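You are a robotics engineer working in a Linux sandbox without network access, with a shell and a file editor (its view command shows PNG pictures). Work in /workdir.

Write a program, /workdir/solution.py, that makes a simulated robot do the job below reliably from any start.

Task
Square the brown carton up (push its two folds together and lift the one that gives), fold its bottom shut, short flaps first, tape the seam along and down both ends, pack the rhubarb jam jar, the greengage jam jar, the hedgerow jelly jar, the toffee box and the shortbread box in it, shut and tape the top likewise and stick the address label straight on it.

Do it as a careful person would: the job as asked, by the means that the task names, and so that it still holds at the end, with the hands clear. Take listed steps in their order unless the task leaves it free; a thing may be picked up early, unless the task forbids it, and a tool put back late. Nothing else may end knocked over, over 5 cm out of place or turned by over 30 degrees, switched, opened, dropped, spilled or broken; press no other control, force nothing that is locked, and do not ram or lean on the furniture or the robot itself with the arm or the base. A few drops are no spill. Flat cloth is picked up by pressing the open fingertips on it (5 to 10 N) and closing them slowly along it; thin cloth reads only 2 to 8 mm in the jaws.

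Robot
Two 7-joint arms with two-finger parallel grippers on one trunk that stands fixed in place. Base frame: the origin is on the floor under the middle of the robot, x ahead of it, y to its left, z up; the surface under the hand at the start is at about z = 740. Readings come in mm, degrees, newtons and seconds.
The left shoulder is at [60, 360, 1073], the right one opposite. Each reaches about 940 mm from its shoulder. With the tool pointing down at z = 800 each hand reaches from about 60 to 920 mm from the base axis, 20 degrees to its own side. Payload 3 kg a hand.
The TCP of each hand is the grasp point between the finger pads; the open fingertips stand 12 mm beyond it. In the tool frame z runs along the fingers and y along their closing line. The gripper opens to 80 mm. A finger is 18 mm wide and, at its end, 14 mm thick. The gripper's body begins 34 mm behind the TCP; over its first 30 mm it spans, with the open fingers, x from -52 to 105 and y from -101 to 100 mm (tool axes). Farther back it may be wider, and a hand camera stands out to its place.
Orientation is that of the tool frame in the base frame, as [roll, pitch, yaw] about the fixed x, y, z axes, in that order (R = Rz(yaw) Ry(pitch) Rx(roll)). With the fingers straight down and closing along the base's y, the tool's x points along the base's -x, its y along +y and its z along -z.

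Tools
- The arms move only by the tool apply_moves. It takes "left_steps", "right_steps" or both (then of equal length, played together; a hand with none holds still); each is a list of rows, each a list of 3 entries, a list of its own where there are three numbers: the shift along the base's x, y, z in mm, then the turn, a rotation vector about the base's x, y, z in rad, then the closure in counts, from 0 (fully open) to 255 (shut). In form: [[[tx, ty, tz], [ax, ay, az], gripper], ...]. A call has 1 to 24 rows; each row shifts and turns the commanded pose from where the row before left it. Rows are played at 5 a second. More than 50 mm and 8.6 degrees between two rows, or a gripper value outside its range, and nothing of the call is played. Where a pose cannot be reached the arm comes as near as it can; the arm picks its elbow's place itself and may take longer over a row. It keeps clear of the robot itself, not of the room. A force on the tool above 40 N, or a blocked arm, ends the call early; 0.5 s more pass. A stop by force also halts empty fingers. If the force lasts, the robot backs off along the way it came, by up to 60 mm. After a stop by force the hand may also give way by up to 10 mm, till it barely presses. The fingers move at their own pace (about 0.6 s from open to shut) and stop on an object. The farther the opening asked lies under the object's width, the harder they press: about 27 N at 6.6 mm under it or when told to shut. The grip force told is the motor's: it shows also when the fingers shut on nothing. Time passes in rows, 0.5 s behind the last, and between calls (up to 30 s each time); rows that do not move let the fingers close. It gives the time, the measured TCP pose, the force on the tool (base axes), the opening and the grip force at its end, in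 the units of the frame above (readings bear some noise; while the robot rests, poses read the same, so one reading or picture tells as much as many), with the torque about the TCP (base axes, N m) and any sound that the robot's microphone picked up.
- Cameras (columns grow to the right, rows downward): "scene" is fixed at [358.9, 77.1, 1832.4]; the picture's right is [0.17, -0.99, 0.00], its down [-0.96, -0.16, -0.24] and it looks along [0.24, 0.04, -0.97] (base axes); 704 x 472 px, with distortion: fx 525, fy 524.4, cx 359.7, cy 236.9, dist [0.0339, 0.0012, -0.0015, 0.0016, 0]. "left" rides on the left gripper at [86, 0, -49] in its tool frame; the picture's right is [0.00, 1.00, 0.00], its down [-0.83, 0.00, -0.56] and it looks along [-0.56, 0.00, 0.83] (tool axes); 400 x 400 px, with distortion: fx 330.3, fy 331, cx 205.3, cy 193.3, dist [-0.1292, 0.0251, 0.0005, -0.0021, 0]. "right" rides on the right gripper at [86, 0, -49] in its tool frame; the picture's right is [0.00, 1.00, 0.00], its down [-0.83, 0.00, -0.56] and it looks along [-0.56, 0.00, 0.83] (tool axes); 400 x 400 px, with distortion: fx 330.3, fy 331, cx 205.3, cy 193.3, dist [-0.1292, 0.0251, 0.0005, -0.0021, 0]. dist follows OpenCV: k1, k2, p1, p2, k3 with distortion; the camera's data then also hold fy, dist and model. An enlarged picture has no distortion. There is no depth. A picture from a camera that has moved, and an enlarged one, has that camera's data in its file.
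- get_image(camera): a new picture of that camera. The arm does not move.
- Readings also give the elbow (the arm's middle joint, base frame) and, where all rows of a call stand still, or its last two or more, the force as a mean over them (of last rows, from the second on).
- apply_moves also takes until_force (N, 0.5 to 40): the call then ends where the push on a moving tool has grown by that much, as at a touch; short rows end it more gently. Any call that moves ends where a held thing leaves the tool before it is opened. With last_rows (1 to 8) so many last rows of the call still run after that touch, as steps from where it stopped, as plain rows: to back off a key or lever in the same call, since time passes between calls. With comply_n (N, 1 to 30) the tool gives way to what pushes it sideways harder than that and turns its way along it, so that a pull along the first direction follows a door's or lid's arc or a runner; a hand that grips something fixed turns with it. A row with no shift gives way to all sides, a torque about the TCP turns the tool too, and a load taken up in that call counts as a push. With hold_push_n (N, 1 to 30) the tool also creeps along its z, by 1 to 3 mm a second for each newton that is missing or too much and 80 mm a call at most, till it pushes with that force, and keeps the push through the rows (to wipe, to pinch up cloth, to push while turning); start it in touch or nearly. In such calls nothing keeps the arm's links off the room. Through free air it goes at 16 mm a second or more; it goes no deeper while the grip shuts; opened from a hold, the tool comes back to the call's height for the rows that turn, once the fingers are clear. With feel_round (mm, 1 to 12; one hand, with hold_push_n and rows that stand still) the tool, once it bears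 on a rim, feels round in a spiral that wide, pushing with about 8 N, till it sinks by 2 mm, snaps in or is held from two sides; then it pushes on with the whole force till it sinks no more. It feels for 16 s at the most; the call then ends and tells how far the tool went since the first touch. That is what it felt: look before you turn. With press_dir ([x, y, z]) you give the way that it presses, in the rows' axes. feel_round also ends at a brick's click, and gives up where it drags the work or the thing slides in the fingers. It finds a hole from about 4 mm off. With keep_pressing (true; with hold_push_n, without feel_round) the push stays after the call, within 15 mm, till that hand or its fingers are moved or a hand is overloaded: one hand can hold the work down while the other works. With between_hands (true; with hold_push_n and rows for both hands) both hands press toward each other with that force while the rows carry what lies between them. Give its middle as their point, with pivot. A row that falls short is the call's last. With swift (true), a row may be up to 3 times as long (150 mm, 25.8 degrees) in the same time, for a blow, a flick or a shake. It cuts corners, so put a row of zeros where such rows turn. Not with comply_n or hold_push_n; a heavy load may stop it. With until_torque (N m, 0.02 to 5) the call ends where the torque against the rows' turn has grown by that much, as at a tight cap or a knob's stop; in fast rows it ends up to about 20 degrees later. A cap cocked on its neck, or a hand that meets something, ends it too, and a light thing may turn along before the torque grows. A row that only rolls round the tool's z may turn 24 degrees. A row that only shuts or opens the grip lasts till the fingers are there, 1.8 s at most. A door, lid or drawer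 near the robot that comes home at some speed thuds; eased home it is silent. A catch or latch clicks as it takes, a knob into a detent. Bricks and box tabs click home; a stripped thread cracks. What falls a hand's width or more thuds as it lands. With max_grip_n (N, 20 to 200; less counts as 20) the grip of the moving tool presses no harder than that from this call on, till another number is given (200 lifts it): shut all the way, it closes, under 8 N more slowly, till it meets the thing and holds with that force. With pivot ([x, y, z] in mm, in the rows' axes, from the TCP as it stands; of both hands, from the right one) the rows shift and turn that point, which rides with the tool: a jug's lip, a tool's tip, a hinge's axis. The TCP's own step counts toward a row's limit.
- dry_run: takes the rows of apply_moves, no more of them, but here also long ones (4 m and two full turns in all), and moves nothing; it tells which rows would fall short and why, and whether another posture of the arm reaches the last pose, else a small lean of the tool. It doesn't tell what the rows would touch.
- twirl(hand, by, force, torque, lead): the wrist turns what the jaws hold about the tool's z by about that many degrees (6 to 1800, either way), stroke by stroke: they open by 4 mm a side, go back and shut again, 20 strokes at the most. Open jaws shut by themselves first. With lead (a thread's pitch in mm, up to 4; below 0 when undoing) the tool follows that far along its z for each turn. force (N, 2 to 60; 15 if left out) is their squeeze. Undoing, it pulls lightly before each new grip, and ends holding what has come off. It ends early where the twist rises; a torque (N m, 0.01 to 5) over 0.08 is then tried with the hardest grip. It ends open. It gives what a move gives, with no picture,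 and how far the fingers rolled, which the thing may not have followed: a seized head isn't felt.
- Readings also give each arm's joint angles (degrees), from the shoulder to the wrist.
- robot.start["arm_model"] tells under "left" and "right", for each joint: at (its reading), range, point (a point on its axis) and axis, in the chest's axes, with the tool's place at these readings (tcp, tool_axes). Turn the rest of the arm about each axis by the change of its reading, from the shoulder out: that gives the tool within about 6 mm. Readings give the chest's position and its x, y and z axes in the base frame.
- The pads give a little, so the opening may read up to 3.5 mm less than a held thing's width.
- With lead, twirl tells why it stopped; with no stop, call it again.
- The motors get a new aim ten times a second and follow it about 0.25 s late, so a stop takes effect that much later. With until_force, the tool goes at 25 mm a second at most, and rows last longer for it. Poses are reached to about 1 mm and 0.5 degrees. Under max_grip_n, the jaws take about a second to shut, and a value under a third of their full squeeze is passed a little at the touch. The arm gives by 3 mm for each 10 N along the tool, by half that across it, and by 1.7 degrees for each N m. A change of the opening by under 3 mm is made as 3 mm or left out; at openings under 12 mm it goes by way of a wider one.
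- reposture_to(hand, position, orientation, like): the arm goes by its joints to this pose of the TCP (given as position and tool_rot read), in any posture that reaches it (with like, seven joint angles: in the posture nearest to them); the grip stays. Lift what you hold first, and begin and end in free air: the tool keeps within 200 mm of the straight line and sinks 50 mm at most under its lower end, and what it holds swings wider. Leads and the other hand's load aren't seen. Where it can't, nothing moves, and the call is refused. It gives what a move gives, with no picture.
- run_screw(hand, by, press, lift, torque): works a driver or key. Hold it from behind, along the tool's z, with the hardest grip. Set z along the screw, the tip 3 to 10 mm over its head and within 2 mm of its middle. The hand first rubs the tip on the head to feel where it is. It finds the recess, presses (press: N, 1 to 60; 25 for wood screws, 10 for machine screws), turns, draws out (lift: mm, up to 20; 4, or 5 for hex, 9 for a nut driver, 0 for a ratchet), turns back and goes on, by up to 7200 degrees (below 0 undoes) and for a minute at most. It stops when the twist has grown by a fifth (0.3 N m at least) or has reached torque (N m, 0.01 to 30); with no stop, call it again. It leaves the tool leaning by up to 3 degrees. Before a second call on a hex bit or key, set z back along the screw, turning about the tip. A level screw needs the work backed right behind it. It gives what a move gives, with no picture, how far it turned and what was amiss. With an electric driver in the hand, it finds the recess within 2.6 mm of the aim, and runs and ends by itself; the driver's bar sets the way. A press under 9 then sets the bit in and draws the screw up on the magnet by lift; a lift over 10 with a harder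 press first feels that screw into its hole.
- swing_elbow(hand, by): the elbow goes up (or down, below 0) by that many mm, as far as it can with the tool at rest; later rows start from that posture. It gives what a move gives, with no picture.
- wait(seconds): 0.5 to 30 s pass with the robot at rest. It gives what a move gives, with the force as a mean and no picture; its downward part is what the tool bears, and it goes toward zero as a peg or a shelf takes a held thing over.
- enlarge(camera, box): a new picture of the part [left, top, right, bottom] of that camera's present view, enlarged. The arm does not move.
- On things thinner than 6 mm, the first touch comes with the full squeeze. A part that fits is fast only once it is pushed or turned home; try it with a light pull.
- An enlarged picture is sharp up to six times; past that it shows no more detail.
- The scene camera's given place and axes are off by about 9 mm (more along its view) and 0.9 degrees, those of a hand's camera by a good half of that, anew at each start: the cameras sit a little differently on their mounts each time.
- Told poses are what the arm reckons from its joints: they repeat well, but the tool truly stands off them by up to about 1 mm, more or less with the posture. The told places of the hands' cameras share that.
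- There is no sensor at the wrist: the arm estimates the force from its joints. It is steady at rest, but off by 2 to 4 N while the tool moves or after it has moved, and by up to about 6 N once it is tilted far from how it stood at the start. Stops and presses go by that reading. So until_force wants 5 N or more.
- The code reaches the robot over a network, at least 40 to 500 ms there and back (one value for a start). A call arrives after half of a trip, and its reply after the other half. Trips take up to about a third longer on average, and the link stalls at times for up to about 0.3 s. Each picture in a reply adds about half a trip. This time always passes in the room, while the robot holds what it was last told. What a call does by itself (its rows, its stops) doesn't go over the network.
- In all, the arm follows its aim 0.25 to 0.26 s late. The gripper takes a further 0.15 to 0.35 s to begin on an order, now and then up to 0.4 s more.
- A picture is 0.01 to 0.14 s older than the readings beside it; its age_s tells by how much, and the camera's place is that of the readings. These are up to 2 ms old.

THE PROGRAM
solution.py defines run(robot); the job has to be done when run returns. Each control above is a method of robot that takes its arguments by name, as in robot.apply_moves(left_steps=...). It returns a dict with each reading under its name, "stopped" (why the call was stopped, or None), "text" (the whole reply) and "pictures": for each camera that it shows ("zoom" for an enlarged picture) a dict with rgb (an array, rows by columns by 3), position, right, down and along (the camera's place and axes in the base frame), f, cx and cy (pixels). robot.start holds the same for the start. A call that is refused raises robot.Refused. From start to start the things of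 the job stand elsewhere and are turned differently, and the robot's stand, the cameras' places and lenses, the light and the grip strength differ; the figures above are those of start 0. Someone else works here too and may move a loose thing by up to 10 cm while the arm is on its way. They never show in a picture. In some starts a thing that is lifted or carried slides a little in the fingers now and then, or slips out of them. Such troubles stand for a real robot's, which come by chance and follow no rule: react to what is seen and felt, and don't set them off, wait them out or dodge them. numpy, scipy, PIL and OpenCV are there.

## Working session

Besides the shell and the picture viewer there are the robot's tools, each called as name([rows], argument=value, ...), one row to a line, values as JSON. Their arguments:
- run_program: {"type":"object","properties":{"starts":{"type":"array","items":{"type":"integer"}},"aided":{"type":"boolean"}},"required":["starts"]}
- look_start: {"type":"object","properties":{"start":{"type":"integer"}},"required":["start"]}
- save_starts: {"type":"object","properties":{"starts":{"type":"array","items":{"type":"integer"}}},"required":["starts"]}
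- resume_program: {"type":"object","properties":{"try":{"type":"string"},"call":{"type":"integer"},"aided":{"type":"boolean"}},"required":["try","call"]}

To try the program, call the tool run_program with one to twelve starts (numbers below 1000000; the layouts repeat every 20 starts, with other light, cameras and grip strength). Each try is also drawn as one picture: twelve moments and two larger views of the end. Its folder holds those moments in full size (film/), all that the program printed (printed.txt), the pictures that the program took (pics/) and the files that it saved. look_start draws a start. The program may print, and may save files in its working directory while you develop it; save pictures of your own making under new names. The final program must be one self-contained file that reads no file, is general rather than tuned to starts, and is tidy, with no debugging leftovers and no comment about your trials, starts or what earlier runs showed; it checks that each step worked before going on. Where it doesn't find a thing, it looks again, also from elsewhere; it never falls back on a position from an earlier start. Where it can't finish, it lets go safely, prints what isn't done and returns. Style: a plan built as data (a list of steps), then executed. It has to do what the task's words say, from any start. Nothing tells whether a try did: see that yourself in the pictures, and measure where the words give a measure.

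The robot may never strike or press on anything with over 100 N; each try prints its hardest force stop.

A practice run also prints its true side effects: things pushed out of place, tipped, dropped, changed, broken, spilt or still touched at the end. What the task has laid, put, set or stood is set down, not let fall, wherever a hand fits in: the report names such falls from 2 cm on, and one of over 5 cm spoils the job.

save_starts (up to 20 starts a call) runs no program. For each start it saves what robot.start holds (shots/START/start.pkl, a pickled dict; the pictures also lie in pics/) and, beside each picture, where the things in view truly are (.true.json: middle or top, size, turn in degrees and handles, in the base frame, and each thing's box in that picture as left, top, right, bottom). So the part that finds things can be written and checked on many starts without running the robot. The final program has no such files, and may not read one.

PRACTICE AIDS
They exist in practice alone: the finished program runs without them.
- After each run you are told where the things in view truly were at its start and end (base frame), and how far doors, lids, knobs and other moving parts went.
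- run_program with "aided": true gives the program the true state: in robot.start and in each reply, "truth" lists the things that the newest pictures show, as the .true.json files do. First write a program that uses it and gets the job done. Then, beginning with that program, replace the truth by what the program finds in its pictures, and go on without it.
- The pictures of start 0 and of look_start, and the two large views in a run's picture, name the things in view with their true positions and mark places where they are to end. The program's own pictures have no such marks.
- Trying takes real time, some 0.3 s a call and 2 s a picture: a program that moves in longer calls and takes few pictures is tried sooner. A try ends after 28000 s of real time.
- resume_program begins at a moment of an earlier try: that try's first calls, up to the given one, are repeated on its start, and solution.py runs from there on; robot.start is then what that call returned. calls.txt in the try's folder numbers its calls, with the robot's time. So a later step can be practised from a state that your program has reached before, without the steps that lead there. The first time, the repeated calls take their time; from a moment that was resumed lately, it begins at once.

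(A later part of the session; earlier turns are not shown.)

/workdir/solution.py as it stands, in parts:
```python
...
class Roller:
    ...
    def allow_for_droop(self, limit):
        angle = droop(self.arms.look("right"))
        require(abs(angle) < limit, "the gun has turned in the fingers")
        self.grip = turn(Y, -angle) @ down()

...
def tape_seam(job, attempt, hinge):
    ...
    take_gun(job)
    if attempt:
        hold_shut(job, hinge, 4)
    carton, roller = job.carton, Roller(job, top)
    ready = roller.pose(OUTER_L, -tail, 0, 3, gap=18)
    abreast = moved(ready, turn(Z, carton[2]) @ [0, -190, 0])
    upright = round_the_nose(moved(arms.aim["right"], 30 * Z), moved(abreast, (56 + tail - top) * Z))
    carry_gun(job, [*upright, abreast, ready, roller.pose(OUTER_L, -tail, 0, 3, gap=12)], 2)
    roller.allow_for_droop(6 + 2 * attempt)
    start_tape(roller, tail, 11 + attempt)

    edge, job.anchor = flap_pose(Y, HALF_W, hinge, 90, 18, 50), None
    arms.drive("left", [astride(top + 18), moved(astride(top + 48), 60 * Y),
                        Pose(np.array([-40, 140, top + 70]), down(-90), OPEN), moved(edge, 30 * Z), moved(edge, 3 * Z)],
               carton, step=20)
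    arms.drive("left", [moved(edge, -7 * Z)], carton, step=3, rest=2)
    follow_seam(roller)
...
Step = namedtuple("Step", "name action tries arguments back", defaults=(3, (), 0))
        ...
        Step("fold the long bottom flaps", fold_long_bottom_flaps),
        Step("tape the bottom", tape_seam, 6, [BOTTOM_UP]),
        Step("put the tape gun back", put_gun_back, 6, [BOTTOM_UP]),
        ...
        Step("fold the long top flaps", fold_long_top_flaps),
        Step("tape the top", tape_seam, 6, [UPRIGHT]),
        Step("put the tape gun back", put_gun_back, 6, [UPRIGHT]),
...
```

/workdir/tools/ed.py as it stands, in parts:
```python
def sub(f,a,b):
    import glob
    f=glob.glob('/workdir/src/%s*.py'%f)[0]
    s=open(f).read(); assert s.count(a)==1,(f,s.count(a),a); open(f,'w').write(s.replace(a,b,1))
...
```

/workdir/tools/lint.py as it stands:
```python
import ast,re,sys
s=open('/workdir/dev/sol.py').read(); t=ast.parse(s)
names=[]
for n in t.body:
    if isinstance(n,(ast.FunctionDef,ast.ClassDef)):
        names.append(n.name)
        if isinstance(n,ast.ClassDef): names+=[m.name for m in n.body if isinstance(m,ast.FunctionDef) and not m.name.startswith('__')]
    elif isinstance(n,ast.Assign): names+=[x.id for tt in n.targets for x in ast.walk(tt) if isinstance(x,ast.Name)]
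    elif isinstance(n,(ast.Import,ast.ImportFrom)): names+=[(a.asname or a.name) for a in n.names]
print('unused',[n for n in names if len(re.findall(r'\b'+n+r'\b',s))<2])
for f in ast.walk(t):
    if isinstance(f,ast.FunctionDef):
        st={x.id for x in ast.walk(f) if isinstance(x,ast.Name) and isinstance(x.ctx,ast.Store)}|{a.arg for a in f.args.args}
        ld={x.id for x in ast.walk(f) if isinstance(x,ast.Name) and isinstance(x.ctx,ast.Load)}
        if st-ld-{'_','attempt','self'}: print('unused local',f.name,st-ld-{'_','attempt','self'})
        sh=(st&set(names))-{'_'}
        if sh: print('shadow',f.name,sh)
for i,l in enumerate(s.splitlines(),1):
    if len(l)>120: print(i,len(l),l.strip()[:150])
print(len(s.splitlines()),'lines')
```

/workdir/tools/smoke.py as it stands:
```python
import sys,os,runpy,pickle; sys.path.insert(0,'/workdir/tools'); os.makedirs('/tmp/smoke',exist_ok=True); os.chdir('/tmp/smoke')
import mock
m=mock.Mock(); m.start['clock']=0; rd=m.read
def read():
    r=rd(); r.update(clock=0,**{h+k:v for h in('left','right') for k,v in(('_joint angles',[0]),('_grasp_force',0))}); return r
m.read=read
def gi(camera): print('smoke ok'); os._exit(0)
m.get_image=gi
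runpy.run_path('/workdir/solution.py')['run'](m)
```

```bash
cd /workdir && cp -r src src_bak_0615 && python3 - <<'E'
import sys; sys.path.insert(0,'tools')
from ed import *
sub('70','roller.allow_for_droop(6 + 2 * attempt)','roller.allow_for_droop(9 + attempt)')
sub('80','Step("tape the bottom", tape_seam, 6,','Step("tape the bottom", tape_seam, 8,')
sub('80','Step("tape the top", tape_seam, 6,','Step("tape the top", tape_seam, 8,')
E
python3 tools/build.py final && python3 tools/lint.py; python3 tools/smoke.py 3; wc solution.py; cp solution.py dev/final_0620.py; cat src/10_head.py src/40_arms.py
```

```text
unused []
shadow edge_offsets {'mask'}
shadow at {'pose'}
shadow moved {'pose'}
shadow backed {'pose'}
shadow raised {'pose'}
shadow opened {'pose'}
shadow heading {'pose'}
shadow reachable {'pose', 'roll'}
shadow within_reach {'pose'}
shadow clearance {'pose'}
shadow calibrate {'pose'}
shadow vantages {'pose'}
shadow pinpoint {'pose'}
shadow holding {'roll'}
shadow grasps {'pose'}
shadow carry {'pose'}
shadow parking_place {'pose'}
shadow take_off_carton {'pose'}
shadow shut_on_handle {'force'}
shadow carry_gun {'play', 'pose'}
shadow first_free {'pose'}
shadow tip_gun_over {'roll'}
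shadow draw_in {'pose'}
shadow free_hand {'pose'}
shadow mask {'mask'}
shadow move {'pose'}
shadow set_down {'pose'}
shadow reposture {'pose'}
2001 lines
 2001 12365 97789 solution.py
"""Make up a flat carton, pack five goods in it, tape it shut and label it.

All things are found with the two hand cameras, which are first calibrated on the
outline of the flat carton. Lengths are in mm, angles in degrees, forces in N.
Heights count from the table top, and a *place* is (x, y, yaw) on the table.
"""
import contextlib
import itertools
from collections import namedtuple

import cv2
import numpy as np
from scipy.optimize import least_squares
from scipy.spatial import cKDTree
from scipy.spatial.transform import Rotation
from scipy.stats import theilslopes

# ------------------------------------------------------------------ geometry

X, Y, Z = np.eye(3)
TABLE = 740.0 * Z                           # the table top over the floor
HANDS = ("left", "right")
SIDE = {"left": 1, "right": -1}


class Trouble(Exception):
    """A step did not work."""


def unit(v):
    return np.asarray(v, float) / np.linalg.norm(v)


def turn(axis, degrees):
    return Rotation.from_rotvec(unit(axis) * np.radians(degrees)).as_matrix()


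def sin(degrees):
    return np.sin(np.radians(degrees))


def cos(degrees):
    return np.cos(np.radians(degrees))


def wrap(angle, period=360):
    return (angle + period / 2) % period - period / 2


def frame(z, x=None, y=None):
    """Tool axes from the fingers' direction and a hint for one other axis."""
    z = unit(z)
    y = unit(np.cross(z, x)) if y is None else unit(y - z * np.dot(y, z))
    return np.column_stack([np.cross(y, z), y, z])


def down(yaw=0.0):
    """Fingers straight down; at yaw 0 they close along y and the camera faces outward."""
    return turn(Z, yaw) @ frame(-Z, x=-X)


def world(place, points):
    """Points given in the frame of a place, in the base frame."""
    return np.asarray(points, float) @ turn(Z, place[2]).T + [place[0], place[1], 0]


def beside(place, left):
    """The place that lies this far to the left of a place."""
    return np.array([*world(place, left * Y)[:2], place[2]])


def local(place, points):
    return (np.asarray(points, float) - [place[0], place[1], 0]) @ turn(Z, place[2])


def lattice(*axes):
    """All combinations of the given coordinates, one per row."""
    grids = np.meshgrid(*axes, indexing="ij")
    return np.column_stack([g.ravel() for g in grids]).astype(float)


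def span(low, high, step):
    return np.linspace(low, high, int(round(abs(high - low) / step)) + 1)


def ring(radius, heights, centre=(0, 0), count=24):
    angles, z = lattice(np.arange(count) * 360 / count, heights).T
    return np.column_stack([centre[0] + radius * cos(angles), centre[1] + radius * sin(angles), z])


def border(half_x, half_y, height, step=15):
    """Points round a level rectangle."""
    return np.vstack([lattice(span(-half_x, half_x, step), [-half_y, half_y], [height]),
                      lattice([-half_x, half_x], span(-half_y, half_y, step), [height])])


# ------------------------------------------------------------------ the arms

Pose = namedtuple("Pose", "p R opening")
SHUT, OPEN = 0, 80
CAMERA, CAMERA_SLOPE = np.array([86.0, 0, -49]), 34.1


class Slipped(Trouble):
    """The held thing has left the fingers."""


class Touched(Trouble):
    """A guarded move has met something."""


def at(place, pose):
    """A pose given in the frame of a place, in the base frame."""
    return Pose(world(place, pose.p), turn(Z, place[2]) @ pose.R, pose.opening)


def moved(pose, shift):
    return pose._replace(p=pose.p + shift)


def backed(pose, distance):
    return moved(pose, -distance * pose.R[:, 2])


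def raised(pose, height):
    return moved(pose, Z * max(height - pose.p[2], 0))


def opened(pose, opening):
    return pose._replace(opening=opening)


def camera_pose(target, azimuth, slope, distance):
    """The hand camera looks at the target toward the azimuth, by the slope off straight down."""
    along = turn(Z, azimuth) @ [sin(slope), 0, -cos(slope)]
    R = turn(Z, azimuth) @ turn(Y, CAMERA_SLOPE - slope) @ down()
    return Pose(target - distance * along - R @ CAMERA, R, OPEN)


def aside(hand):
    """A pose high over the hand's own side of the table."""
    return Pose(np.array([450.0, SIDE[hand] * 400, 370]), down(-45 * SIDE[hand]), OPEN)


def heading(hand, pose):
    """The yaw of a hand that points roughly down, counted within the range of its wrist."""
    middle = -45 * SIDE[hand]
    return middle + wrap(np.degrees(np.arctan2(-pose.R[1, 0], -pose.R[0, 0])) - middle)


def shoulder(hand):
    return np.array([60, 360 * SIDE[hand], 1073]) - TABLE


def reachable(hand, pose, spare=3):
    """Whether the arm reaches a pose that points roughly down, with this much to spare."""
    x, y, z = backed(pose, 210).p - shoulder(hand)
    roll = SIDE[hand] * (heading(hand, pose) - np.degrees(np.arctan2(y, x)))
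    return abs(np.hypot(np.hypot(x, y) - 88, z) - 450) < 253 - spare and abs(roll + 45) < 148 - spare


def within_reach(hand, pose):
    """The pose, drawn toward the shoulder as far as it takes for the arm not to be stretched."""
    way = shoulder(hand) - backed(pose, 210).p
    return moved(pose, unit(way * [1, 1, 0]) * max(np.hypot(np.hypot(*way[:2]) - 88, way[2]) - 670, 0) * 1.1)


def clearance(pose, points, load=None):
    """The room between the points and a hand that comes in along its fingers, with its load (radius, depth)."""
    x, y, z = ((points - pose.p) @ pose.R).T
    half = pose.opening / 2
    parts = [(-9, 9, half + 17, 12), (-10, 10, half + 22, 4), (-13, 13, half + 27, -9),
             (-28, 28, 101, -34), (-52, 110, 18, -44), (-70, 70, 70, -110)]
    if load:
        parts.append((-load[0], load[0], load[0], load[1]))
    return min(np.max([low - x, x - high, np.abs(y) - wide, z - front], axis=0).min()
               for low, high, wide, front in parts)


class Arms:
    """Moves the hands through lists of poses and keeps track of what each was last told."""

    def __init__(self, robot):
        self.robot, self.reading, self.sounds = robot, dict(robot.start), []
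        self.aim = {hand: self.measured(hand) for hand in HANDS}
        self.gains, self.mount_error = {}, {hand: np.zeros(6) for hand in HANDS}

    def measured(self, hand):
        R = Rotation.from_euler("xyz", self.reading[hand + "_tool_rot"], True).as_matrix()
        return Pose(self.reading[hand + "_position"] - TABLE, R, self.reading[hand + "_grip_width"])

    def force(self, hand):
        return np.array(self.reading[hand + "_ft_force"])

    def call(self, control, **arguments):
        try:
            reply = getattr(self.robot, control)(**arguments)
        except self.robot.Refused as refusal:
            raise Trouble(f"{control} was refused: {refusal}")
        self.reading.update(reply)
        self.sounds += [line for line in reply["text"].splitlines() if line.startswith("heard")]
        return reply

    def settle(self, hands):
        """Take the measured poses as the commanded ones, as the robot does after a stop."""
        for hand in hands:
            self.aim[hand] = opened(self.measured(hand), self.aim[hand].opening)

    def move(self, place=(0, 0, 0), left=(), right=(), step=40, sweep=7, rest=0, **options):
        """Play both paths, given in the frame of the place, together: step and sweep are per row."""
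        paths = {hand: [at(place, pose) for pose in path] for hand, path in zip(HANDS, (left, right)) if path}
        tracks = {hand: [self.aim[hand]] for hand in paths}
        for index in range(max(map(len, paths.values()))):
            legs = {hand: (tracks[hand][-1], path[min(index, len(path) - 1)]) for hand, path in paths.items()}
            turns = {hand: Rotation.from_matrix(b.R @ a.R.T).as_rotvec() for hand, (a, b) in legs.items()}
            count = int(np.ceil(max(max(np.linalg.norm(b.p - a.p) / step, 1e-3,
                                        np.degrees(np.linalg.norm(turns[hand])) / sweep)
                                    for hand, (a, b) in legs.items())))
            for hand, (a, b) in legs.items():
                tracks[hand] += [Pose(a.p + (b.p - a.p) * k, Rotation.from_rotvec(turns[hand] * k).as_matrix() @ a.R,
                                      b.opening) for k in np.arange(1, count + 1) / count]
        tracks = {hand: track + track[-1:] * rest for hand, track in tracks.items()}
        for first in range(0, max(map(len, tracks.values())) - 1, 24):
            self.play({hand: track[first:first + 25] for hand, track in tracks.items()}, options)

    def play(self, tracks, options):
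        rows = {hand + "_steps": [[(b.p - a.p).tolist(), Rotation.from_matrix(b.R @ a.R.T).as_rotvec().tolist(),
                                   int(np.clip(round(255 * (1 - b.opening / OPEN)), 0, 255))]
                                  for a, b in zip(track, track[1:])] for hand, track in tracks.items()}
        reply = self.call("apply_moves", **rows, **options)
        self.aim.update({hand: track[-1] for hand, track in tracks.items()})
        if reply["stopped"]:
            self.settle(HANDS)
            reason = reply["stopped"].split(";")[0]
            raise (Slipped if "left the tool" in reason else Touched if "as was asked" in reason else Trouble)(reason)
        if "out of reach" in reply["text"]:
            self.settle(tracks)
            raise Trouble("a hand fell short of its aim")

    def drive(self, hand, path, place=(0, 0, 0), **options):
        self.move(place, **{hand: path}, **options)

    def both(self, place, pose_of, values, **options):
        """Move both hands through pose_of(side, value) for each of the values."""
        self.move(place, *([pose_of(SIDE[hand], value) for value in values] for hand in HANDS), **options)

    def grip(self, hand, opening, **options):
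        self.drive(hand, [opened(self.aim[hand], opening)], **options)
        return self.measured(hand).opening

    def set_down(self, hand, pose):
        """Lower a held thing to the pose, or till it meets the table if it has slid in the fingers."""
        with contextlib.suppress(Touched):
            self.drive(hand, [opened(pose, SHUT)], until_force=10)

    def route(self, hand, goal, height):
        """A way up to the height, across, turning the way that the wrist can, and down to the goal."""
        a, b = raised(self.aim[hand], height), raised(goal, height)
        half_turn = (heading(hand, b) - heading(hand, a)) / 2
        tilt = Rotation.from_matrix(b.R @ (turn(Z, 2 * half_turn) @ a.R).T).as_rotvec()
        R = turn(Z, -half_turn) @ Rotation.from_rotvec(tilt / 2).as_matrix() @ turn(Z, 2 * half_turn) @ a.R
        return [a, Pose((a.p + b.p) / 2, R, b.opening), b, goal]

    def travel(self, height, place=(0, 0, 0), **goals):
        self.move(**{hand: self.route(hand, at(place, goal), height) for hand, goal in goals.items()})

    def reposture(self, hand, pose, like=None):
        """Go to a pose in free air with the joints like these, or else with the elbow in its ordinary place."""
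        self.call("reposture_to", hand=hand, position=(pose.p + TABLE).tolist(),
                  orientation=Rotation.from_matrix(pose.R).as_euler("xyz", True).tolist(),
                  like=like or [0, 0, 0, 130, 0, 50, float(SIDE[hand] * heading(hand, pose))])
        self.settle([hand])

    def wait(self, seconds):
        self.call("wait", seconds=seconds)

    def look(self, hand):
        picture = self.call("get_image", camera=hand)["pictures"][hand]
        if hand not in self.gains:
            self.gains[hand] = white_balance(picture["rgb"])
        tool = self.measured(hand)
        return View(hand, picture, tool, tool.opening, self.gains[hand], self.mount_error)
```

run_program(starts=[108,109,110,111,112,113,114,115])

```text
start 108: the program ran to its end; ended at 1301 s after 492 calls; force stops 0; side effects: none; picture: runs/093_start108/film.png
truly, at the start (base frame, mm): brown carton middle [481.0, 81.0, 742.0], turned -71.0 degrees; rhubarb jam jar middle [578.0, 411.0, 771.0], turned 45.0 degrees; brown carton inside top [439.0, 66.0, 823.0], turned -71.0 degrees; greengage jam jar middle [456.0, 341.0, 771.0], turned -47.0 degrees; hedgerow jelly jar middle [707.0, -53.0, 771.0], turned -180.0 degrees; toffee box middle [723.0, 356.0, 770.0], turned 65.0 degrees; shortbread box middle [680.0, 213.0, 767.0], turned 37.0 degrees; address label middle [554.0, -471.0, 815.0], turned -90.0 degrees; brown carton left top flap middle [552.0, 143.0, 748.0], turned to 0.0 degrees (shut 90.0, open 0.0); brown carton back bottom flap middle [448.0, -100.0, 751.0], turned to 0.0 degrees (shut 90.0, open 0.0); brown carton right bottom flap middle [463.0, -132.0, 745.0], turned to -0.0 degrees (shut 90.0, open 0.0); brown carton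 back wall middle [534.0, -70.0, 751.0], turned to 178.0 degrees (shut 90.0, open 0.0); brown carton front bottom flap middle [395.0, 51.0, 742.0], turned to 0.0 degrees (shut 90.0, open 0.0); brown carton front top flap middle [567.0, 111.0, 742.0], turned to 0.0 degrees (shut 90.0, open 0.0); brown carton left bottom flap middle [387.0, 85.0, 748.0], turned to 0.0 degrees (shut 90.0, open 0.0); brown carton left wall middle [469.0, 114.0, 748.0], turned to 2.0 degrees (shut 90.0, open 0.0)
truly, at the end (base frame, mm): brown carton middle [538.0, 188.0, 792.0], turned 0.0 degrees; address label middle [529.0, 69.0, 845.0], turned -90.0 degrees; label feeder middle [580.0, -471.0, 777.0], turned -90.0 degrees; brown carton front top flap middle [538.0, 147.0, 843.0], turned to 90.2 degrees (shut 90.0, open 0.0); red tape gun middle [571.0, -310.0, 769.0], turned 5.0 degrees; brown carton left top flap middle [464.0, 106.0, 839.0], turned to 90.0 degrees (shut 90.0, open 0.0); brown carton left wall middle [424.0, 105.0, 792.0], turned to 88.6 degrees (shut 90.0, open 0.0); brown carton right top flap middle [617.0, 105.0, 839.0], turned to 90.0 degrees (shut 90.0, open 0.0); brown carton back top flap middle [542.0, 65.0, 843.0], turned to 90.3 degrees (shut 90.0, open 0.0)
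truly, parts that move: brown carton left top flap turns from 90 (shut) to 0 (open) degrees: 0 at the start, -25.7 to 106.9 on the way, 90 at the end; brown carton back bottom flap turns from 90 (shut) to 0 (open) degrees: 0 at the start, 0 to 90.3 on the way, 90 at the end; brown carton right bottom flap turns from 90 (shut) to 0 (open) degrees: -0 at the start, -0 to 143.5 on the way, 89.7 at the end; brown carton back wall turns from 90 (shut) to 0 (open) degrees: 178 at the start, 49.1 to 178 on the way, 91.4 at the end; brown carton front bottom flap turns from 90 (shut) to 0 (open) degrees: 0 at the start, 0 to 90.3 on the way, 90 at the end; brown carton front top flap turns from 90 (shut) to 0 (open) degrees: 0 at the start, -138.3 to 90.3 on the way, 90.2 at the end; brown carton left bottom flap turns from 90 (shut) to 0 (open) degrees: 0 at the start, 0 to 143.1 on the way, 89.7 at the end; brown carton left wall turns from 90 (shut) to 0 (open) degrees: 2 at the start, 2 to 130.9 on the way, 88.6 at the end
clear the work spot: stopped in row 6 (left hand): the held thing left the tool
The carton is packed, taped and labelled.

start 109: the program ran to its end; ended at 1216 s after 466 calls; force stops 0; side effects: none; picture: runs/093_start109/film.png
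truly, at the start (base frame, mm): brown carton middle [412.0, 74.0, 742.0], turned -88.0 degrees; rhubarb jam jar middle [531.0, 343.0, 771.0], turned -114.0 degrees; brown carton inside top [368.0, 72.0, 823.0], turned -88.0 degrees; greengage jam jar middle [411.0, 378.0, 771.0], turned 88.0 degrees; hedgerow jelly jar middle [639.0, 233.0, 771.0], turned -23.0 degrees; toffee box middle [395.0, 269.0, 770.0], turned 79.0 degrees; shortbread box middle [664.0, 75.0, 767.0], turned 176.0 degrees; address label middle [558.0, -474.0, 815.0], turned -89.0 degrees; brown carton back top flap middle [509.0, -83.0, 751.0], turned to 0.0 degrees (shut 90.0, open 0.0); carton leaflet middle [883.0, 20.0, 873.0], turned -91.0 degrees; red tape gun middle [593.0, -257.0, 769.0], turned -13.0 degrees; brown carton front top flap middle [503.0, 77.0, 742.0], turned to 0.0 degrees (shut 90.0, open 0.0); brown carton left top flap middle [498.0, 112.0, 748.0], turned to 0.0 degrees (shut 90.0, open 0.0); brown carton back wall middle [418.0, -86.0, 751.0], turned to 178.0 degrees (shut 90.0, open 0.0); brown carton left wall middle [411.0, 109.0, 748.0], turned to 2.0 degrees (shut 90.0, open 0.0); brown carton back bottom flap middle [326.0, -89.0, 751.0], turned to 0.0 degrees (shut 90.0, open 0.0)
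truly, at the end (base frame, mm): brown carton middle [538.0, 189.0, 792.0], turned 0.0 degrees; address label middle [542.0, 71.0, 845.0], turned -89.0 degrees; label feeder middle [584.0, -474.0, 777.0], turned -89.0 degrees; brown carton front top flap middle [538.0, 149.0, 843.0], turned to 90.2 degrees (shut 90.0, open 0.0); brown carton left top flap middle [464.0, 108.0, 839.0], turned to 90.0 degrees (shut 90.0, open 0.0); red tape gun middle [594.0, -256.0, 769.0], turned -12.0 degrees; brown carton right top flap middle [617.0, 107.0, 839.0], turned to 90.0 degrees (shut 90.0, open 0.0); brown carton left wall middle [424.0, 107.0, 792.0], turned to 88.7 degrees (shut 90.0, open 0.0); brown carton back top flap middle [542.0, 66.0, 843.0], turned to 90.2 degrees (shut 90.0, open 0.0)
truly, parts that move: brown carton back top flap turns from 90 (shut) to 0 (open) degrees: 0 at the start, -139 to 90.3 on the way, 90.2 at the end; brown carton front top flap turns from 90 (shut) to 0 (open) degrees: 0 at the start, -137.4 to 90.3 on the way, 90.2 at the end; brown carton left top flap turns from 90 (shut) to 0 (open) degrees: 0 at the start, -24.9 to 107.1 on the way, 90 at the end; brown carton back wall turns from 90 (shut) to 0 (open) degrees: 178 at the start, 49.6 to 178 on the way, 91.3 at the end; brown carton left wall turns from 90 (shut) to 0 (open) degrees: 2 at the start, 2 to 130.4 on the way, 88.7 at the end; brown carton back bottom flap turns from 90 (shut) to 0 (open) degrees: 0 at the start, 0 to 90.3 on the way, 90 at the end; brown carton left bottom flap turns from 90 (shut) to 0 (open) degrees: 0 at the start, 0 to 144.1 on the way, 89.7 at the end; brown carton front bottom flap turns from 90 (shut) to 0 (open) degrees: 0 at the start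, 0 to 90.3 on the way, 90 at the end
The carton is packed, taped and labelled.

start 110: the program ran to its end; ended at 1160 s after 479 calls; force stops 0; side effects: none; picture: runs/093_start110/film.png
truly, at the start (base frame, mm): brown carton middle [615.0, -17.0, 742.0], turned -99.0 degrees; rhubarb jam jar middle [684.0, 194.0, 771.0], turned 172.0 degrees; brown carton inside top [571.0, -10.0, 823.0], turned -99.0 degrees; greengage jam jar middle [541.0, 341.0, 771.0], turned -164.0 degrees; hedgerow jelly jar middle [751.0, 338.0, 771.0], turned -71.0 degrees; toffee box middle [778.0, 214.0, 770.0], turned 135.0 degrees; shortbread box middle [505.0, 256.0, 767.0], turned -9.0 degrees; address label middle [663.0, -525.0, 815.0], turned -87.0 degrees; brown carton back bottom flap middle [499.0, -160.0, 751.0], turned to 0.0 degrees (shut 90.0, open 0.0); brown carton back wall middle [590.0, -175.0, 751.0], turned to 178.0 degrees (shut 90.0, open 0.0); brown carton left bottom flap middle [534.0, 32.0, 748.0], turned to 0.0 degrees (shut 90.0, open 0.0); brown carton left wall middle [620.0, 18.0, 748.0], turned to 2.0 degrees (shut 90.0, open 0.0); red tape gun middle [601.0, -367.0, 769.0], turned 1.0 degrees; brown carton front bottom flap middle [525.0, -3.0, 742.0], turned to 0.0 degrees (shut 90.0, open 0.0); brown carton back top flap middle [680.0, -189.0, 751.0], turned to 0.0 degrees (shut 90.0, open 0.0); brown carton left top flap middle [707.0, 4.0, 748.0], turned to 0.0 degrees (shut 90.0, open 0.0)
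truly, at the end (base frame, mm): brown carton middle [544.0, 153.0, 792.0], turned 2.0 degrees; address label middle [546.0, 34.0, 845.0], turned -88.0 degrees; red tape gun middle [601.0, -367.0, 769.0], turned 0.0 degrees; brown carton front top flap middle [546.0, 112.0, 843.0], turned to 90.2 degrees (shut 90.0, open 0.0); brown carton left top flap middle [471.0, 69.0, 839.0], turned to 90.0 degrees (shut 90.0, open 0.0); label feeder middle [689.0, -524.0, 777.0], turned -87.0 degrees
truly, parts that move: brown carton back bottom flap turns from 90 (shut) to 0 (open) degrees: 0 at the start, 0 to 90.3 on the way, 90 at the end; brown carton back wall turns from 90 (shut) to 0 (open) degrees: 178 at the start, 49.5 to 178 on the way, 90.4 at the end; brown carton left bottom flap turns from 90 (shut) to 0 (open) degrees: 0 at the start, 0 to 141.1 on the way, 89.7 at the end; brown carton left wall turns from 90 (shut) to 0 (open) degrees: 2 at the start, 2 to 130.5 on the way, 89.6 at the end; brown carton front bottom flap turns from 90 (shut) to 0 (open) degrees: 0 at the start, 0 to 90.3 on the way, 90 at the end; brown carton back top flap turns from 90 (shut) to 0 (open) degrees: 0 at the start, -138.7 to 90.3 on the way, 90.3 at the end; brown carton left top flap turns from 90 (shut) to 0 (open) degrees: 0 at the start, -24.7 to 109.8 on the way, 90 at the end; brown carton front top flap turns from 90 (shut) to 0 (open) degrees: 0 at the start, -138.9 to 90.3 on the way, 90.2 at the end
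pack the hedgerow jelly jar: stopped in row 4 (left hand): the held thing left the tool
The carton is packed, taped and labelled.

start 111: the program ran to its end; ended at 1143 s after 479 calls; force stops 0; side effects: none; picture: runs/093_start111/film.png
truly, at the start (base frame, mm): brown carton middle [595.0, 145.0, 742.0], turned -90.0 degrees; rhubarb jam jar middle [455.0, 318.0, 771.0], turned 175.0 degrees; brown carton inside top [550.0, 145.0, 823.0], turned -90.0 degrees; greengage jam jar middle [577.0, 318.0, 771.0], turned -65.0 degrees; hedgerow jelly jar middle [699.0, 328.0, 771.0], turned -14.0 degrees; toffee box middle [527.0, 421.0, 770.0], turned 126.0 degrees; shortbread box middle [680.0, 491.0, 767.0], turned 79.0 degrees; address label middle [685.0, -370.0, 815.0], turned -90.0 degrees; brown carton back bottom flap middle [504.0, -15.0, 751.0], turned to 0.0 degrees (shut 90.0, open 0.0); brown carton back wall middle [595.0, -15.0, 751.0], turned to 178.0 degrees (shut 90.0, open 0.0); brown carton left bottom flap middle [508.0, 180.0, 748.0], turned to 0.0 degrees (shut 90.0, open 0.0); brown carton front bottom flap middle [504.0, 145.0, 742.0], turned to 0.0 degrees (shut 90.0, open 0.0); brown carton left wall middle [595.0, 180.0, 748.0], turned to 2.0 degrees (shut 90.0, open 0.0); red tape gun middle [619.0, -223.0, 769.0], turned 5.0 degrees; brown carton back top flap middle [686.0, -15.0, 751.0], turned to 0.0 degrees (shut 90.0, open 0.0); brown carton left top flap middle [682.0, 180.0, 748.0], turned to 0.0 degrees (shut 90.0, open 0.0)
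truly, at the end (base frame, mm): brown carton middle [549.0, 187.0, 792.0], turned -1.0 degrees; address label middle [550.0, 67.0, 845.0], turned -90.0 degrees; brown carton front top flap middle [549.0, 146.0, 843.0], turned to 90.2 degrees (shut 90.0, open 0.0); brown carton left top flap middle [474.0, 107.0, 839.0], turned to 90.0 degrees (shut 90.0, open 0.0); label feeder middle [711.0, -370.0, 777.0], turned -90.0 degrees; brown carton left wall middle [433.0, 107.0, 792.0], turned to 88.5 degrees (shut 90.0, open 0.0); red tape gun middle [626.0, -223.0, 769.0], turned 5.0 degrees; brown carton right top flap middle [626.0, 103.0, 839.0], turned to 90.0 degrees (shut 90.0, open 0.0); brown carton back top flap middle [552.0, 64.0, 843.0], turned to 90.3 degrees (shut 90.0, open 0.0)
truly, parts that move: brown carton back bottom flap turns from 90 (shut) to 0 (open) degrees: 0 at the start, 0 to 90.3 on the way, 90 at the end; brown carton back wall turns from 90 (shut) to 0 (open) degrees: 178 at the start, 49.5 to 178 on the way, 91.5 at the end; brown carton left bottom flap turns from 90 (shut) to 0 (open) degrees: 0 at the start, 0 to 143.4 on the way, 89.7 at the end; brown carton front bottom flap turns from 90 (shut) to 0 (open) degrees: 0 at the start, 0 to 90.3 on the way, 90 at the end; brown carton left wall turns from 90 (shut) to 0 (open) degrees: 2 at the start, 2 to 130.5 on the way, 88.5 at the end; brown carton back top flap turns from 90 (shut) to 0 (open) degrees: 0 at the start, -138.2 to 90.3 on the way, 90.3 at the end; brown carton left top flap turns from 90 (shut) to 0 (open) degrees: 0 at the start, -25.3 to 108.5 on the way, 90 at the end; brown carton front top flap turns from 90 (shut) to 0 (open) degrees: 0 at the start, -139.8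 to 90.3 on the way, 90.2 at the end
The carton is packed, taped and labelled.

start 112: the program ran to its end; ended at 1218 s after 480 calls; force stops 0; side effects: none; picture: runs/093_start112/film.png
truly, at the start (base frame, mm): brown carton middle [488.0, 75.0, 742.0], turned -81.0 degrees; rhubarb jam jar middle [686.0, 273.0, 771.0], turned 56.0 degrees; brown carton inside top [444.0, 68.0, 823.0], turned -81.0 degrees; greengage jam jar middle [439.0, 388.0, 771.0], turned 173.0 degrees; hedgerow jelly jar middle [584.0, 382.0, 771.0], turned 67.0 degrees; toffee box middle [675.0, 177.0, 770.0], turned -125.0 degrees; shortbread box middle [388.0, 311.0, 767.0], turned -21.0 degrees; address label middle [591.0, -477.0, 815.0], turned -90.0 degrees; brown carton back wall middle [513.0, -83.0, 751.0], turned to 178.0 degrees (shut 90.0, open 0.0); brown carton back bottom flap middle [423.0, -97.0, 751.0], turned to 0.0 degrees (shut 90.0, open 0.0); brown carton back top flap middle [603.0, -69.0, 751.0], turned to 0.0 degrees (shut 90.0, open 0.0); brown carton front bottom flap middle [398.0, 61.0, 742.0], turned to 0.0 degrees (shut 90.0, open 0.0); brown carton left wall middle [483.0, 110.0, 748.0], turned to 2.0 degrees (shut 90.0, open 0.0); brown carton left bottom flap middle [396.0, 96.0, 748.0], turned to 0.0 degrees (shut 90.0, open 0.0); brown carton front top flap middle [578.0, 89.0, 742.0], turned to 0.0 degrees (shut 90.0, open 0.0); brown carton left top flap middle [569.0, 123.0, 748.0], turned to 0.0 degrees (shut 90.0, open 0.0)
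truly, at the end (base frame, mm): brown carton middle [521.0, 180.0, 792.0], turned 1.0 degrees; address label middle [517.0, 60.0, 845.0], turned -89.0 degrees; red tape gun middle [550.0, -316.0, 769.0], turned 0.0 degrees; label feeder middle [617.0, -477.0, 777.0], turned -90.0 degrees; brown carton front top flap middle [522.0, 139.0, 843.0], turned to 90.2 degrees (shut 90.0, open 0.0); brown carton left top flap middle [448.0, 97.0, 839.0], turned to 90.0 degrees (shut 90.0, open 0.0); brown carton right top flap middle [601.0, 99.0, 839.0], turned to 90.0 degrees (shut 90.0, open 0.0); brown carton back top flap middle [527.0, 57.0, 843.0], turned to 90.2 degrees (shut 90.0, open 0.0); brown carton left wall middle [408.0, 96.0, 792.0], turned to 88.6 degrees (shut 90.0, open 0.0)
truly, parts that move: brown carton back wall turns from 90 (shut) to 0 (open) degrees: 178 at the start, 49.8 to 178 on the way, 91.4 at the end; brown carton back bottom flap turns from 90 (shut) to 0 (open) degrees: 0 at the start, 0 to 90.3 on the way, 90 at the end; brown carton back top flap turns from 90 (shut) to 0 (open) degrees: 0 at the start, -139.1 to 90.3 on the way, 90.2 at the end; brown carton front bottom flap turns from 90 (shut) to 0 (open) degrees: 0 at the start, 0 to 90.3 on the way, 90 at the end; brown carton left wall turns from 90 (shut) to 0 (open) degrees: 2 at the start, 2 to 130.2 on the way, 88.6 at the end; brown carton left bottom flap turns from 90 (shut) to 0 (open) degrees: 0 at the start, 0 to 141.5 on the way, 89.7 at the end; brown carton front top flap turns from 90 (shut) to 0 (open) degrees: 0 at the start, -139.8 to 90.3 on the way, 90.2 at the end; brown carton left top flap turns from 90 (shut) to 0 (open) degrees: 0 at the start, -25 to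 105.1 on the way, 90 at the end
pack the greengage jam jar: stopped in row 2 (left hand): the force on the tool changed by as much as was asked
The carton is packed, taped and labelled.

start 113: the program ran to its end; ended at 1268 s after 533 calls; force stops 0; side effects: none; picture: runs/093_start113/film.png
truly, at the start (base frame, mm): brown carton middle [391.0, 18.0, 742.0], turned -90.0 degrees; rhubarb jam jar middle [357.0, 185.0, 771.0], turned 106.0 degrees; brown carton inside top [346.0, 18.0, 823.0], turned -90.0 degrees; greengage jam jar middle [382.0, 315.0, 771.0], turned 20.0 degrees; hedgerow jelly jar middle [638.0, 300.0, 771.0], turned 8.0 degrees; toffee box middle [664.0, 96.0, 770.0], turned -16.0 degrees; shortbread box middle [456.0, 248.0, 767.0], turned 98.0 degrees; address label middle [519.0, -527.0, 815.0], turned -91.0 degrees; brown carton back top flap middle [483.0, -141.0, 751.0], turned to 0.0 degrees (shut 90.0, open 0.0); red tape gun middle [537.0, -342.0, 769.0], turned 1.0 degrees; brown carton left top flap middle [478.0, 54.0, 748.0], turned to 0.0 degrees (shut 90.0, open 0.0); carton leaflet middle [835.0, 37.0, 873.0], turned -87.0 degrees; brown carton left wall middle [390.0, 53.0, 748.0], turned to 2.0 degrees (shut 90.0, open 0.0); brown carton front top flap middle [482.0, 19.0, 742.0], turned to 0.0 degrees (shut 90.0, open 0.0); brown carton back wall middle [392.0, -142.0, 751.0], turned to 178.0 degrees (shut 90.0, open 0.0); brown carton left bottom flap middle [303.0, 53.0, 748.0], turned to 0.0 degrees (shut 90.0, open 0.0)
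truly, at the end (base frame, mm): brown carton middle [497.0, 181.0, 792.0], turned 0.0 degrees; address label middle [498.0, 63.0, 845.0], turned -90.0 degrees; red tape gun middle [538.0, -344.0, 769.0], turned 1.0 degrees; label feeder middle [545.0, -528.0, 777.0], turned -91.0 degrees; brown carton front top flap middle [496.0, 140.0, 843.0], turned to 90.2 degrees (shut 90.0, open 0.0); brown carton left top flap middle [422.0, 100.0, 839.0], turned to 90.0 degrees (shut 90.0, open 0.0); brown carton right top flap middle [574.0, 98.0, 839.0], turned to 90.0 degrees (shut 90.0, open 0.0); brown carton back top flap middle [500.0, 58.0, 843.0], turned to 90.3 degrees (shut 90.0, open 0.0); brown carton left wall middle [381.0, 99.0, 792.0], turned to 88.6 degrees (shut 90.0, open 0.0)
truly, parts that move: brown carton back top flap turns from 90 (shut) to 0 (open) degrees: 0 at the start, -138.7 to 90.3 on the way, 90.3 at the end; brown carton left top flap turns from 90 (shut) to 0 (open) degrees: 0 at the start, -25.4 to 107.7 on the way, 90 at the end; brown carton left wall turns from 90 (shut) to 0 (open) degrees: 2 at the start, 2 to 131 on the way, 88.6 at the end; brown carton front top flap turns from 90 (shut) to 0 (open) degrees: 0 at the start, -138.8 to 90.3 on the way, 90.2 at the end; brown carton back wall turns from 90 (shut) to 0 (open) degrees: 178 at the start, 49 to 178 on the way, 91.4 at the end; brown carton left bottom flap turns from 90 (shut) to 0 (open) degrees: 0 at the start, 0 to 141.6 on the way, 89.7 at the end; brown carton front bottom flap turns from 90 (shut) to 0 (open) degrees: 0 at the start, 0 to 90.3 on the way, 90 at the end; brown carton back bottom flap turns from 90 (shut) to 0 (open) degrees: 0 at the start, -0.1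 to 90.3 on the way, 90 at the end
clear the work spot: stopped in row 4 (left hand): the held thing left the tool
tape the top: stopped in row 7 (right hand): the held thing left the tool
The carton is packed, taped and labelled.

start 114: the program ran to its end; ended at 971 s after 442 calls; force stops 1, the hardest at 40 N; side effects: none; picture: runs/093_start114/film.png
truly, at the start (base frame, mm): brown carton middle [540.0, 58.0, 742.0], turned -88.0 degrees; rhubarb jam jar middle [391.0, 402.0, 771.0], turned -137.0 degrees; brown carton inside top [495.0, 57.0, 823.0], turned -88.0 degrees; greengage jam jar middle [586.0, 379.0, 771.0], turned 150.0 degrees; hedgerow jelly jar middle [402.0, 252.0, 771.0], turned -133.0 degrees; toffee box middle [476.0, 333.0, 770.0], turned -171.0 degrees; shortbread box middle [593.0, 269.0, 767.0], turned 155.0 degrees; address label middle [586.0, -472.0, 815.0], turned -92.0 degrees; carton leaflet middle [873.0, -113.0, 873.0], turned -95.0 degrees; brown carton back top flap middle [635.0, -99.0, 751.0], turned to 0.0 degrees (shut 90.0, open 0.0); brown carton right top flap middle [632.0, -134.0, 745.0], turned to -0.0 degrees (shut 90.0, open 0.0); brown carton back wall middle [544.0, -101.0, 751.0], turned to 178.0 degrees (shut 90.0, open 0.0); brown carton right wall middle [545.0, -137.0, 745.0], turned to 2.0 degrees (shut 90.0, open 0.0); brown carton front top flap middle [631.0, 61.0, 742.0], turned to 0.0 degrees (shut 90.0, open 0.0); brown carton left bottom flap middle [451.0, 91.0, 748.0], turned to 0.0 degrees (shut 90.0, open 0.0); brown carton left top flap middle [626.0, 96.0, 748.0], turned to 0.0 degrees (shut 90.0, open 0.0)
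truly, at the end (base frame, mm): brown carton middle [545.0, 193.0, 871.0], turned 179.0 degrees; rhubarb jam jar middle [391.0, 402.0, 771.0], turned -137.0 degrees; greengage jam jar middle [591.0, 398.0, 771.0], turned 150.0 degrees; hedgerow jelly jar middle [658.0, 381.0, 771.0], turned -133.0 degrees; toffee box middle [364.0, 329.0, 770.0], turned -90.0 degrees; shortbread box middle [695.0, 305.0, 767.0], turned -90.0 degrees; address label middle [586.0, -472.0, 815.0], turned -92.0 degrees; brown carton front bottom flap middle [545.0, 160.0, 946.0], turned to 53.3 degrees (shut 90.0, open 0.0); red tape gun middle [541.0, -343.0, 785.0], turned -7.0 degrees; brown carton right bottom flap middle [464.0, 111.0, 919.0], turned to 88.9 degrees (shut 90.0, open 0.0); brown carton right wall middle [424.0, 113.0, 871.0], turned to 87.6 degrees (shut 90.0, open 0.0); label feeder middle [612.0, -473.0, 777.0], turned -92.0 degrees; brown carton left bottom flap middle [617.0, 112.0, 919.0], turned to 88.9 degrees (shut 90.0, open 0.0); brown carton back bottom flap middle [537.0, 62.0, 946.0], turned to 53.3 degrees (shut 90.0, open 0.0); brown carton front top flap middle [545.0, 192.0, 780.0], turned to 1.0 degrees (shut 90.0, open 0.0); brown carton left wall middle [657.0, 109.0, 871.0], turned to 87.6 degrees (shut 90.0, open 0.0)
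truly, parts that move: brown carton back top flap turns from 90 (shut) to 0 (open) degrees: 0 at the start, 0 to 1.5 on the way, 0.8 at the end; brown carton right top flap turns from 90 (shut) to 0 (open) degrees: -0 at the start, -0 to 0.1 on the way, 0 at the end; brown carton back wall turns from 90 (shut) to 0 (open) degrees: 178 at the start, 49.5 to 178 on the way, 92.4 at the end; brown carton right wall turns from 90 (shut) to 0 (open) degrees: 2 at the start, 2 to 130.5 on the way, 87.6 at the end; brown carton front top flap turns from 90 (shut) to 0 (open) degrees: 0 at the start, 0 to 1.2 on the way, 1 at the end; brown carton left bottom flap turns from 90 (shut) to 0 (open) degrees: 0 at the start, 0 to 145.1 on the way, 88.9 at the end; brown carton left top flap turns from 90 (shut) to 0 (open) degrees: 0 at the start, 0 to 0.1 on the way, 0.1 at the end; brown carton left wall turns from 90 (shut) to 0 (open) degrees: 2 at the start, 2 to 130.5 on the way, 87.6 at the end
square the carton up: stopped in row 13 (right hand): the force on the tool passed its limit at 40 N (the readings are from after the stop)
tape the bottom: stopped in row 10 (right hand): the held thing left the tool
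tape the bottom: the tape gun does not come back to its place
tape the bottom: the tape gun does not come back to its place
tape the bottom: the tape gun does not come back to its place
tape the bottom: the gun's handle is not between the fingers
tape the bottom: the gun's handle is not between the fingers
tape the bottom: the gun's handle is not between the fingers
tape the bottom: the gun's handle is not between the fingers
Not done: tape the bottom; put the tape gun back; check the bottom tape; turn the carton upright; spread the top flaps; pack the rhubarb jam jar; check the rhubarb jam jar; pack the greengage jam jar; check the greengage jam jar; pack the hedgerow jelly jar; check the hedgerow jelly jar; pack the toffee box; check the toffee box; pack the shortbread box; check the shortbread box; fold the short top flaps; fold the long top flaps; tape the top; put the tape gun back; check the top tape; peel the label off; lay the label on; press the label down; check the label; clear the hands

start 115: the program ran to its end; ended at 1224 s after 455 calls; force stops 0; side effects: none; picture: runs/093_start115/film.png
truly, at the start (base frame, mm): brown carton middle [501.0, 198.0, 742.0], turned -82.0 degrees; rhubarb jam jar middle [738.0, 250.0, 771.0], turned -74.0 degrees; brown carton inside top [457.0, 192.0, 823.0], turned -82.0 degrees; greengage jam jar middle [399.0, 434.0, 771.0], turned -121.0 degrees; hedgerow jelly jar middle [603.0, 449.0, 771.0], turned 93.0 degrees; toffee box middle [521.0, 398.0, 770.0], turned -34.0 degrees; shortbread box middle [768.0, 426.0, 767.0], turned -68.0 degrees; address label middle [635.0, -370.0, 815.0], turned -90.0 degrees; brown carton back wall middle [524.0, 40.0, 751.0], turned to 178.0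 degrees (shut 90.0, open 0.0); brown carton back bottom flap middle [434.0, 27.0, 751.0], turned to 0.0 degrees (shut 90.0, open 0.0); brown carton back top flap middle [614.0, 53.0, 751.0], turned to 0.0 degrees (shut 90.0, open 0.0); red tape gun middle [582.0, -199.0, 769.0], turned 2.0 degrees; brown carton front bottom flap middle [411.0, 185.0, 742.0], turned to 0.0 degrees (shut 90.0, open 0.0); brown carton left bottom flap middle [409.0, 220.0, 748.0], turned to 0.0 degrees (shut 90.0, open 0.0); brown carton left wall middle [496.0, 233.0, 748.0], turned to 2.0 degrees (shut 90.0, open 0.0); brown carton front top flap middle [591.0, 211.0, 742.0], turned to 0.0 degrees (shut 90.0, open 0.0)
truly, at the end (base frame, mm): brown carton middle [547.0, 179.0, 792.0], turned -1.0 degrees; address label middle [546.0, 59.0, 845.0], turned -91.0 degrees; brown carton front top flap middle [546.0, 138.0, 843.0], turned to 90.2 degrees (shut 90.0, open 0.0); label feeder middle [661.0, -370.0, 777.0], turned -90.0 degrees; brown carton left top flap middle [472.0, 100.0, 839.0], turned to 90.0 degrees (shut 90.0, open 0.0); red tape gun middle [586.0, -204.0, 769.0], turned 2.0 degrees; brown carton left wall middle [431.0, 99.0, 792.0], turned to 88.0 degrees (shut 90.0, open 0.0); brown carton right top flap middle [624.0, 94.0, 839.0], turned to 90.0 degrees (shut 90.0, open 0.0); brown carton back top flap middle [550.0, 56.0, 843.0], turned to 90.2 degrees (shut 90.0, open 0.0)
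truly, parts that move: brown carton back wall turns from 90 (shut) to 0 (open) degrees: 178 at the start, 49.8 to 178 on the way, 92 at the end; brown carton back bottom flap turns from 90 (shut) to 0 (open) degrees: 0 at the start, -0.1 to 90.3 on the way, 90 at the end; brown carton back top flap turns from 90 (shut) to 0 (open) degrees: 0 at the start, -138.6 to 90.3 on the way, 90.2 at the end; brown carton front bottom flap turns from 90 (shut) to 0 (open) degrees: 0 at the start, 0 to 90.3 on the way, 90 at the end; brown carton left bottom flap turns from 90 (shut) to 0 (open) degrees: 0 at the start, 0 to 142 on the way, 89.7 at the end; brown carton left wall turns from 90 (shut) to 0 (open) degrees: 2 at the start, 2 to 130.2 on the way, 88 at the end; brown carton front top flap turns from 90 (shut) to 0 (open) degrees: 0 at the start, -138.4 to 90.3 on the way, 90.2 at the end; brown carton left top flap turns from 90 (shut) to 0 (open) degrees: 0 at the start, -25.4 to 106.9 on the way, 90 at the end
The carton is packed, taped and labelled.
```

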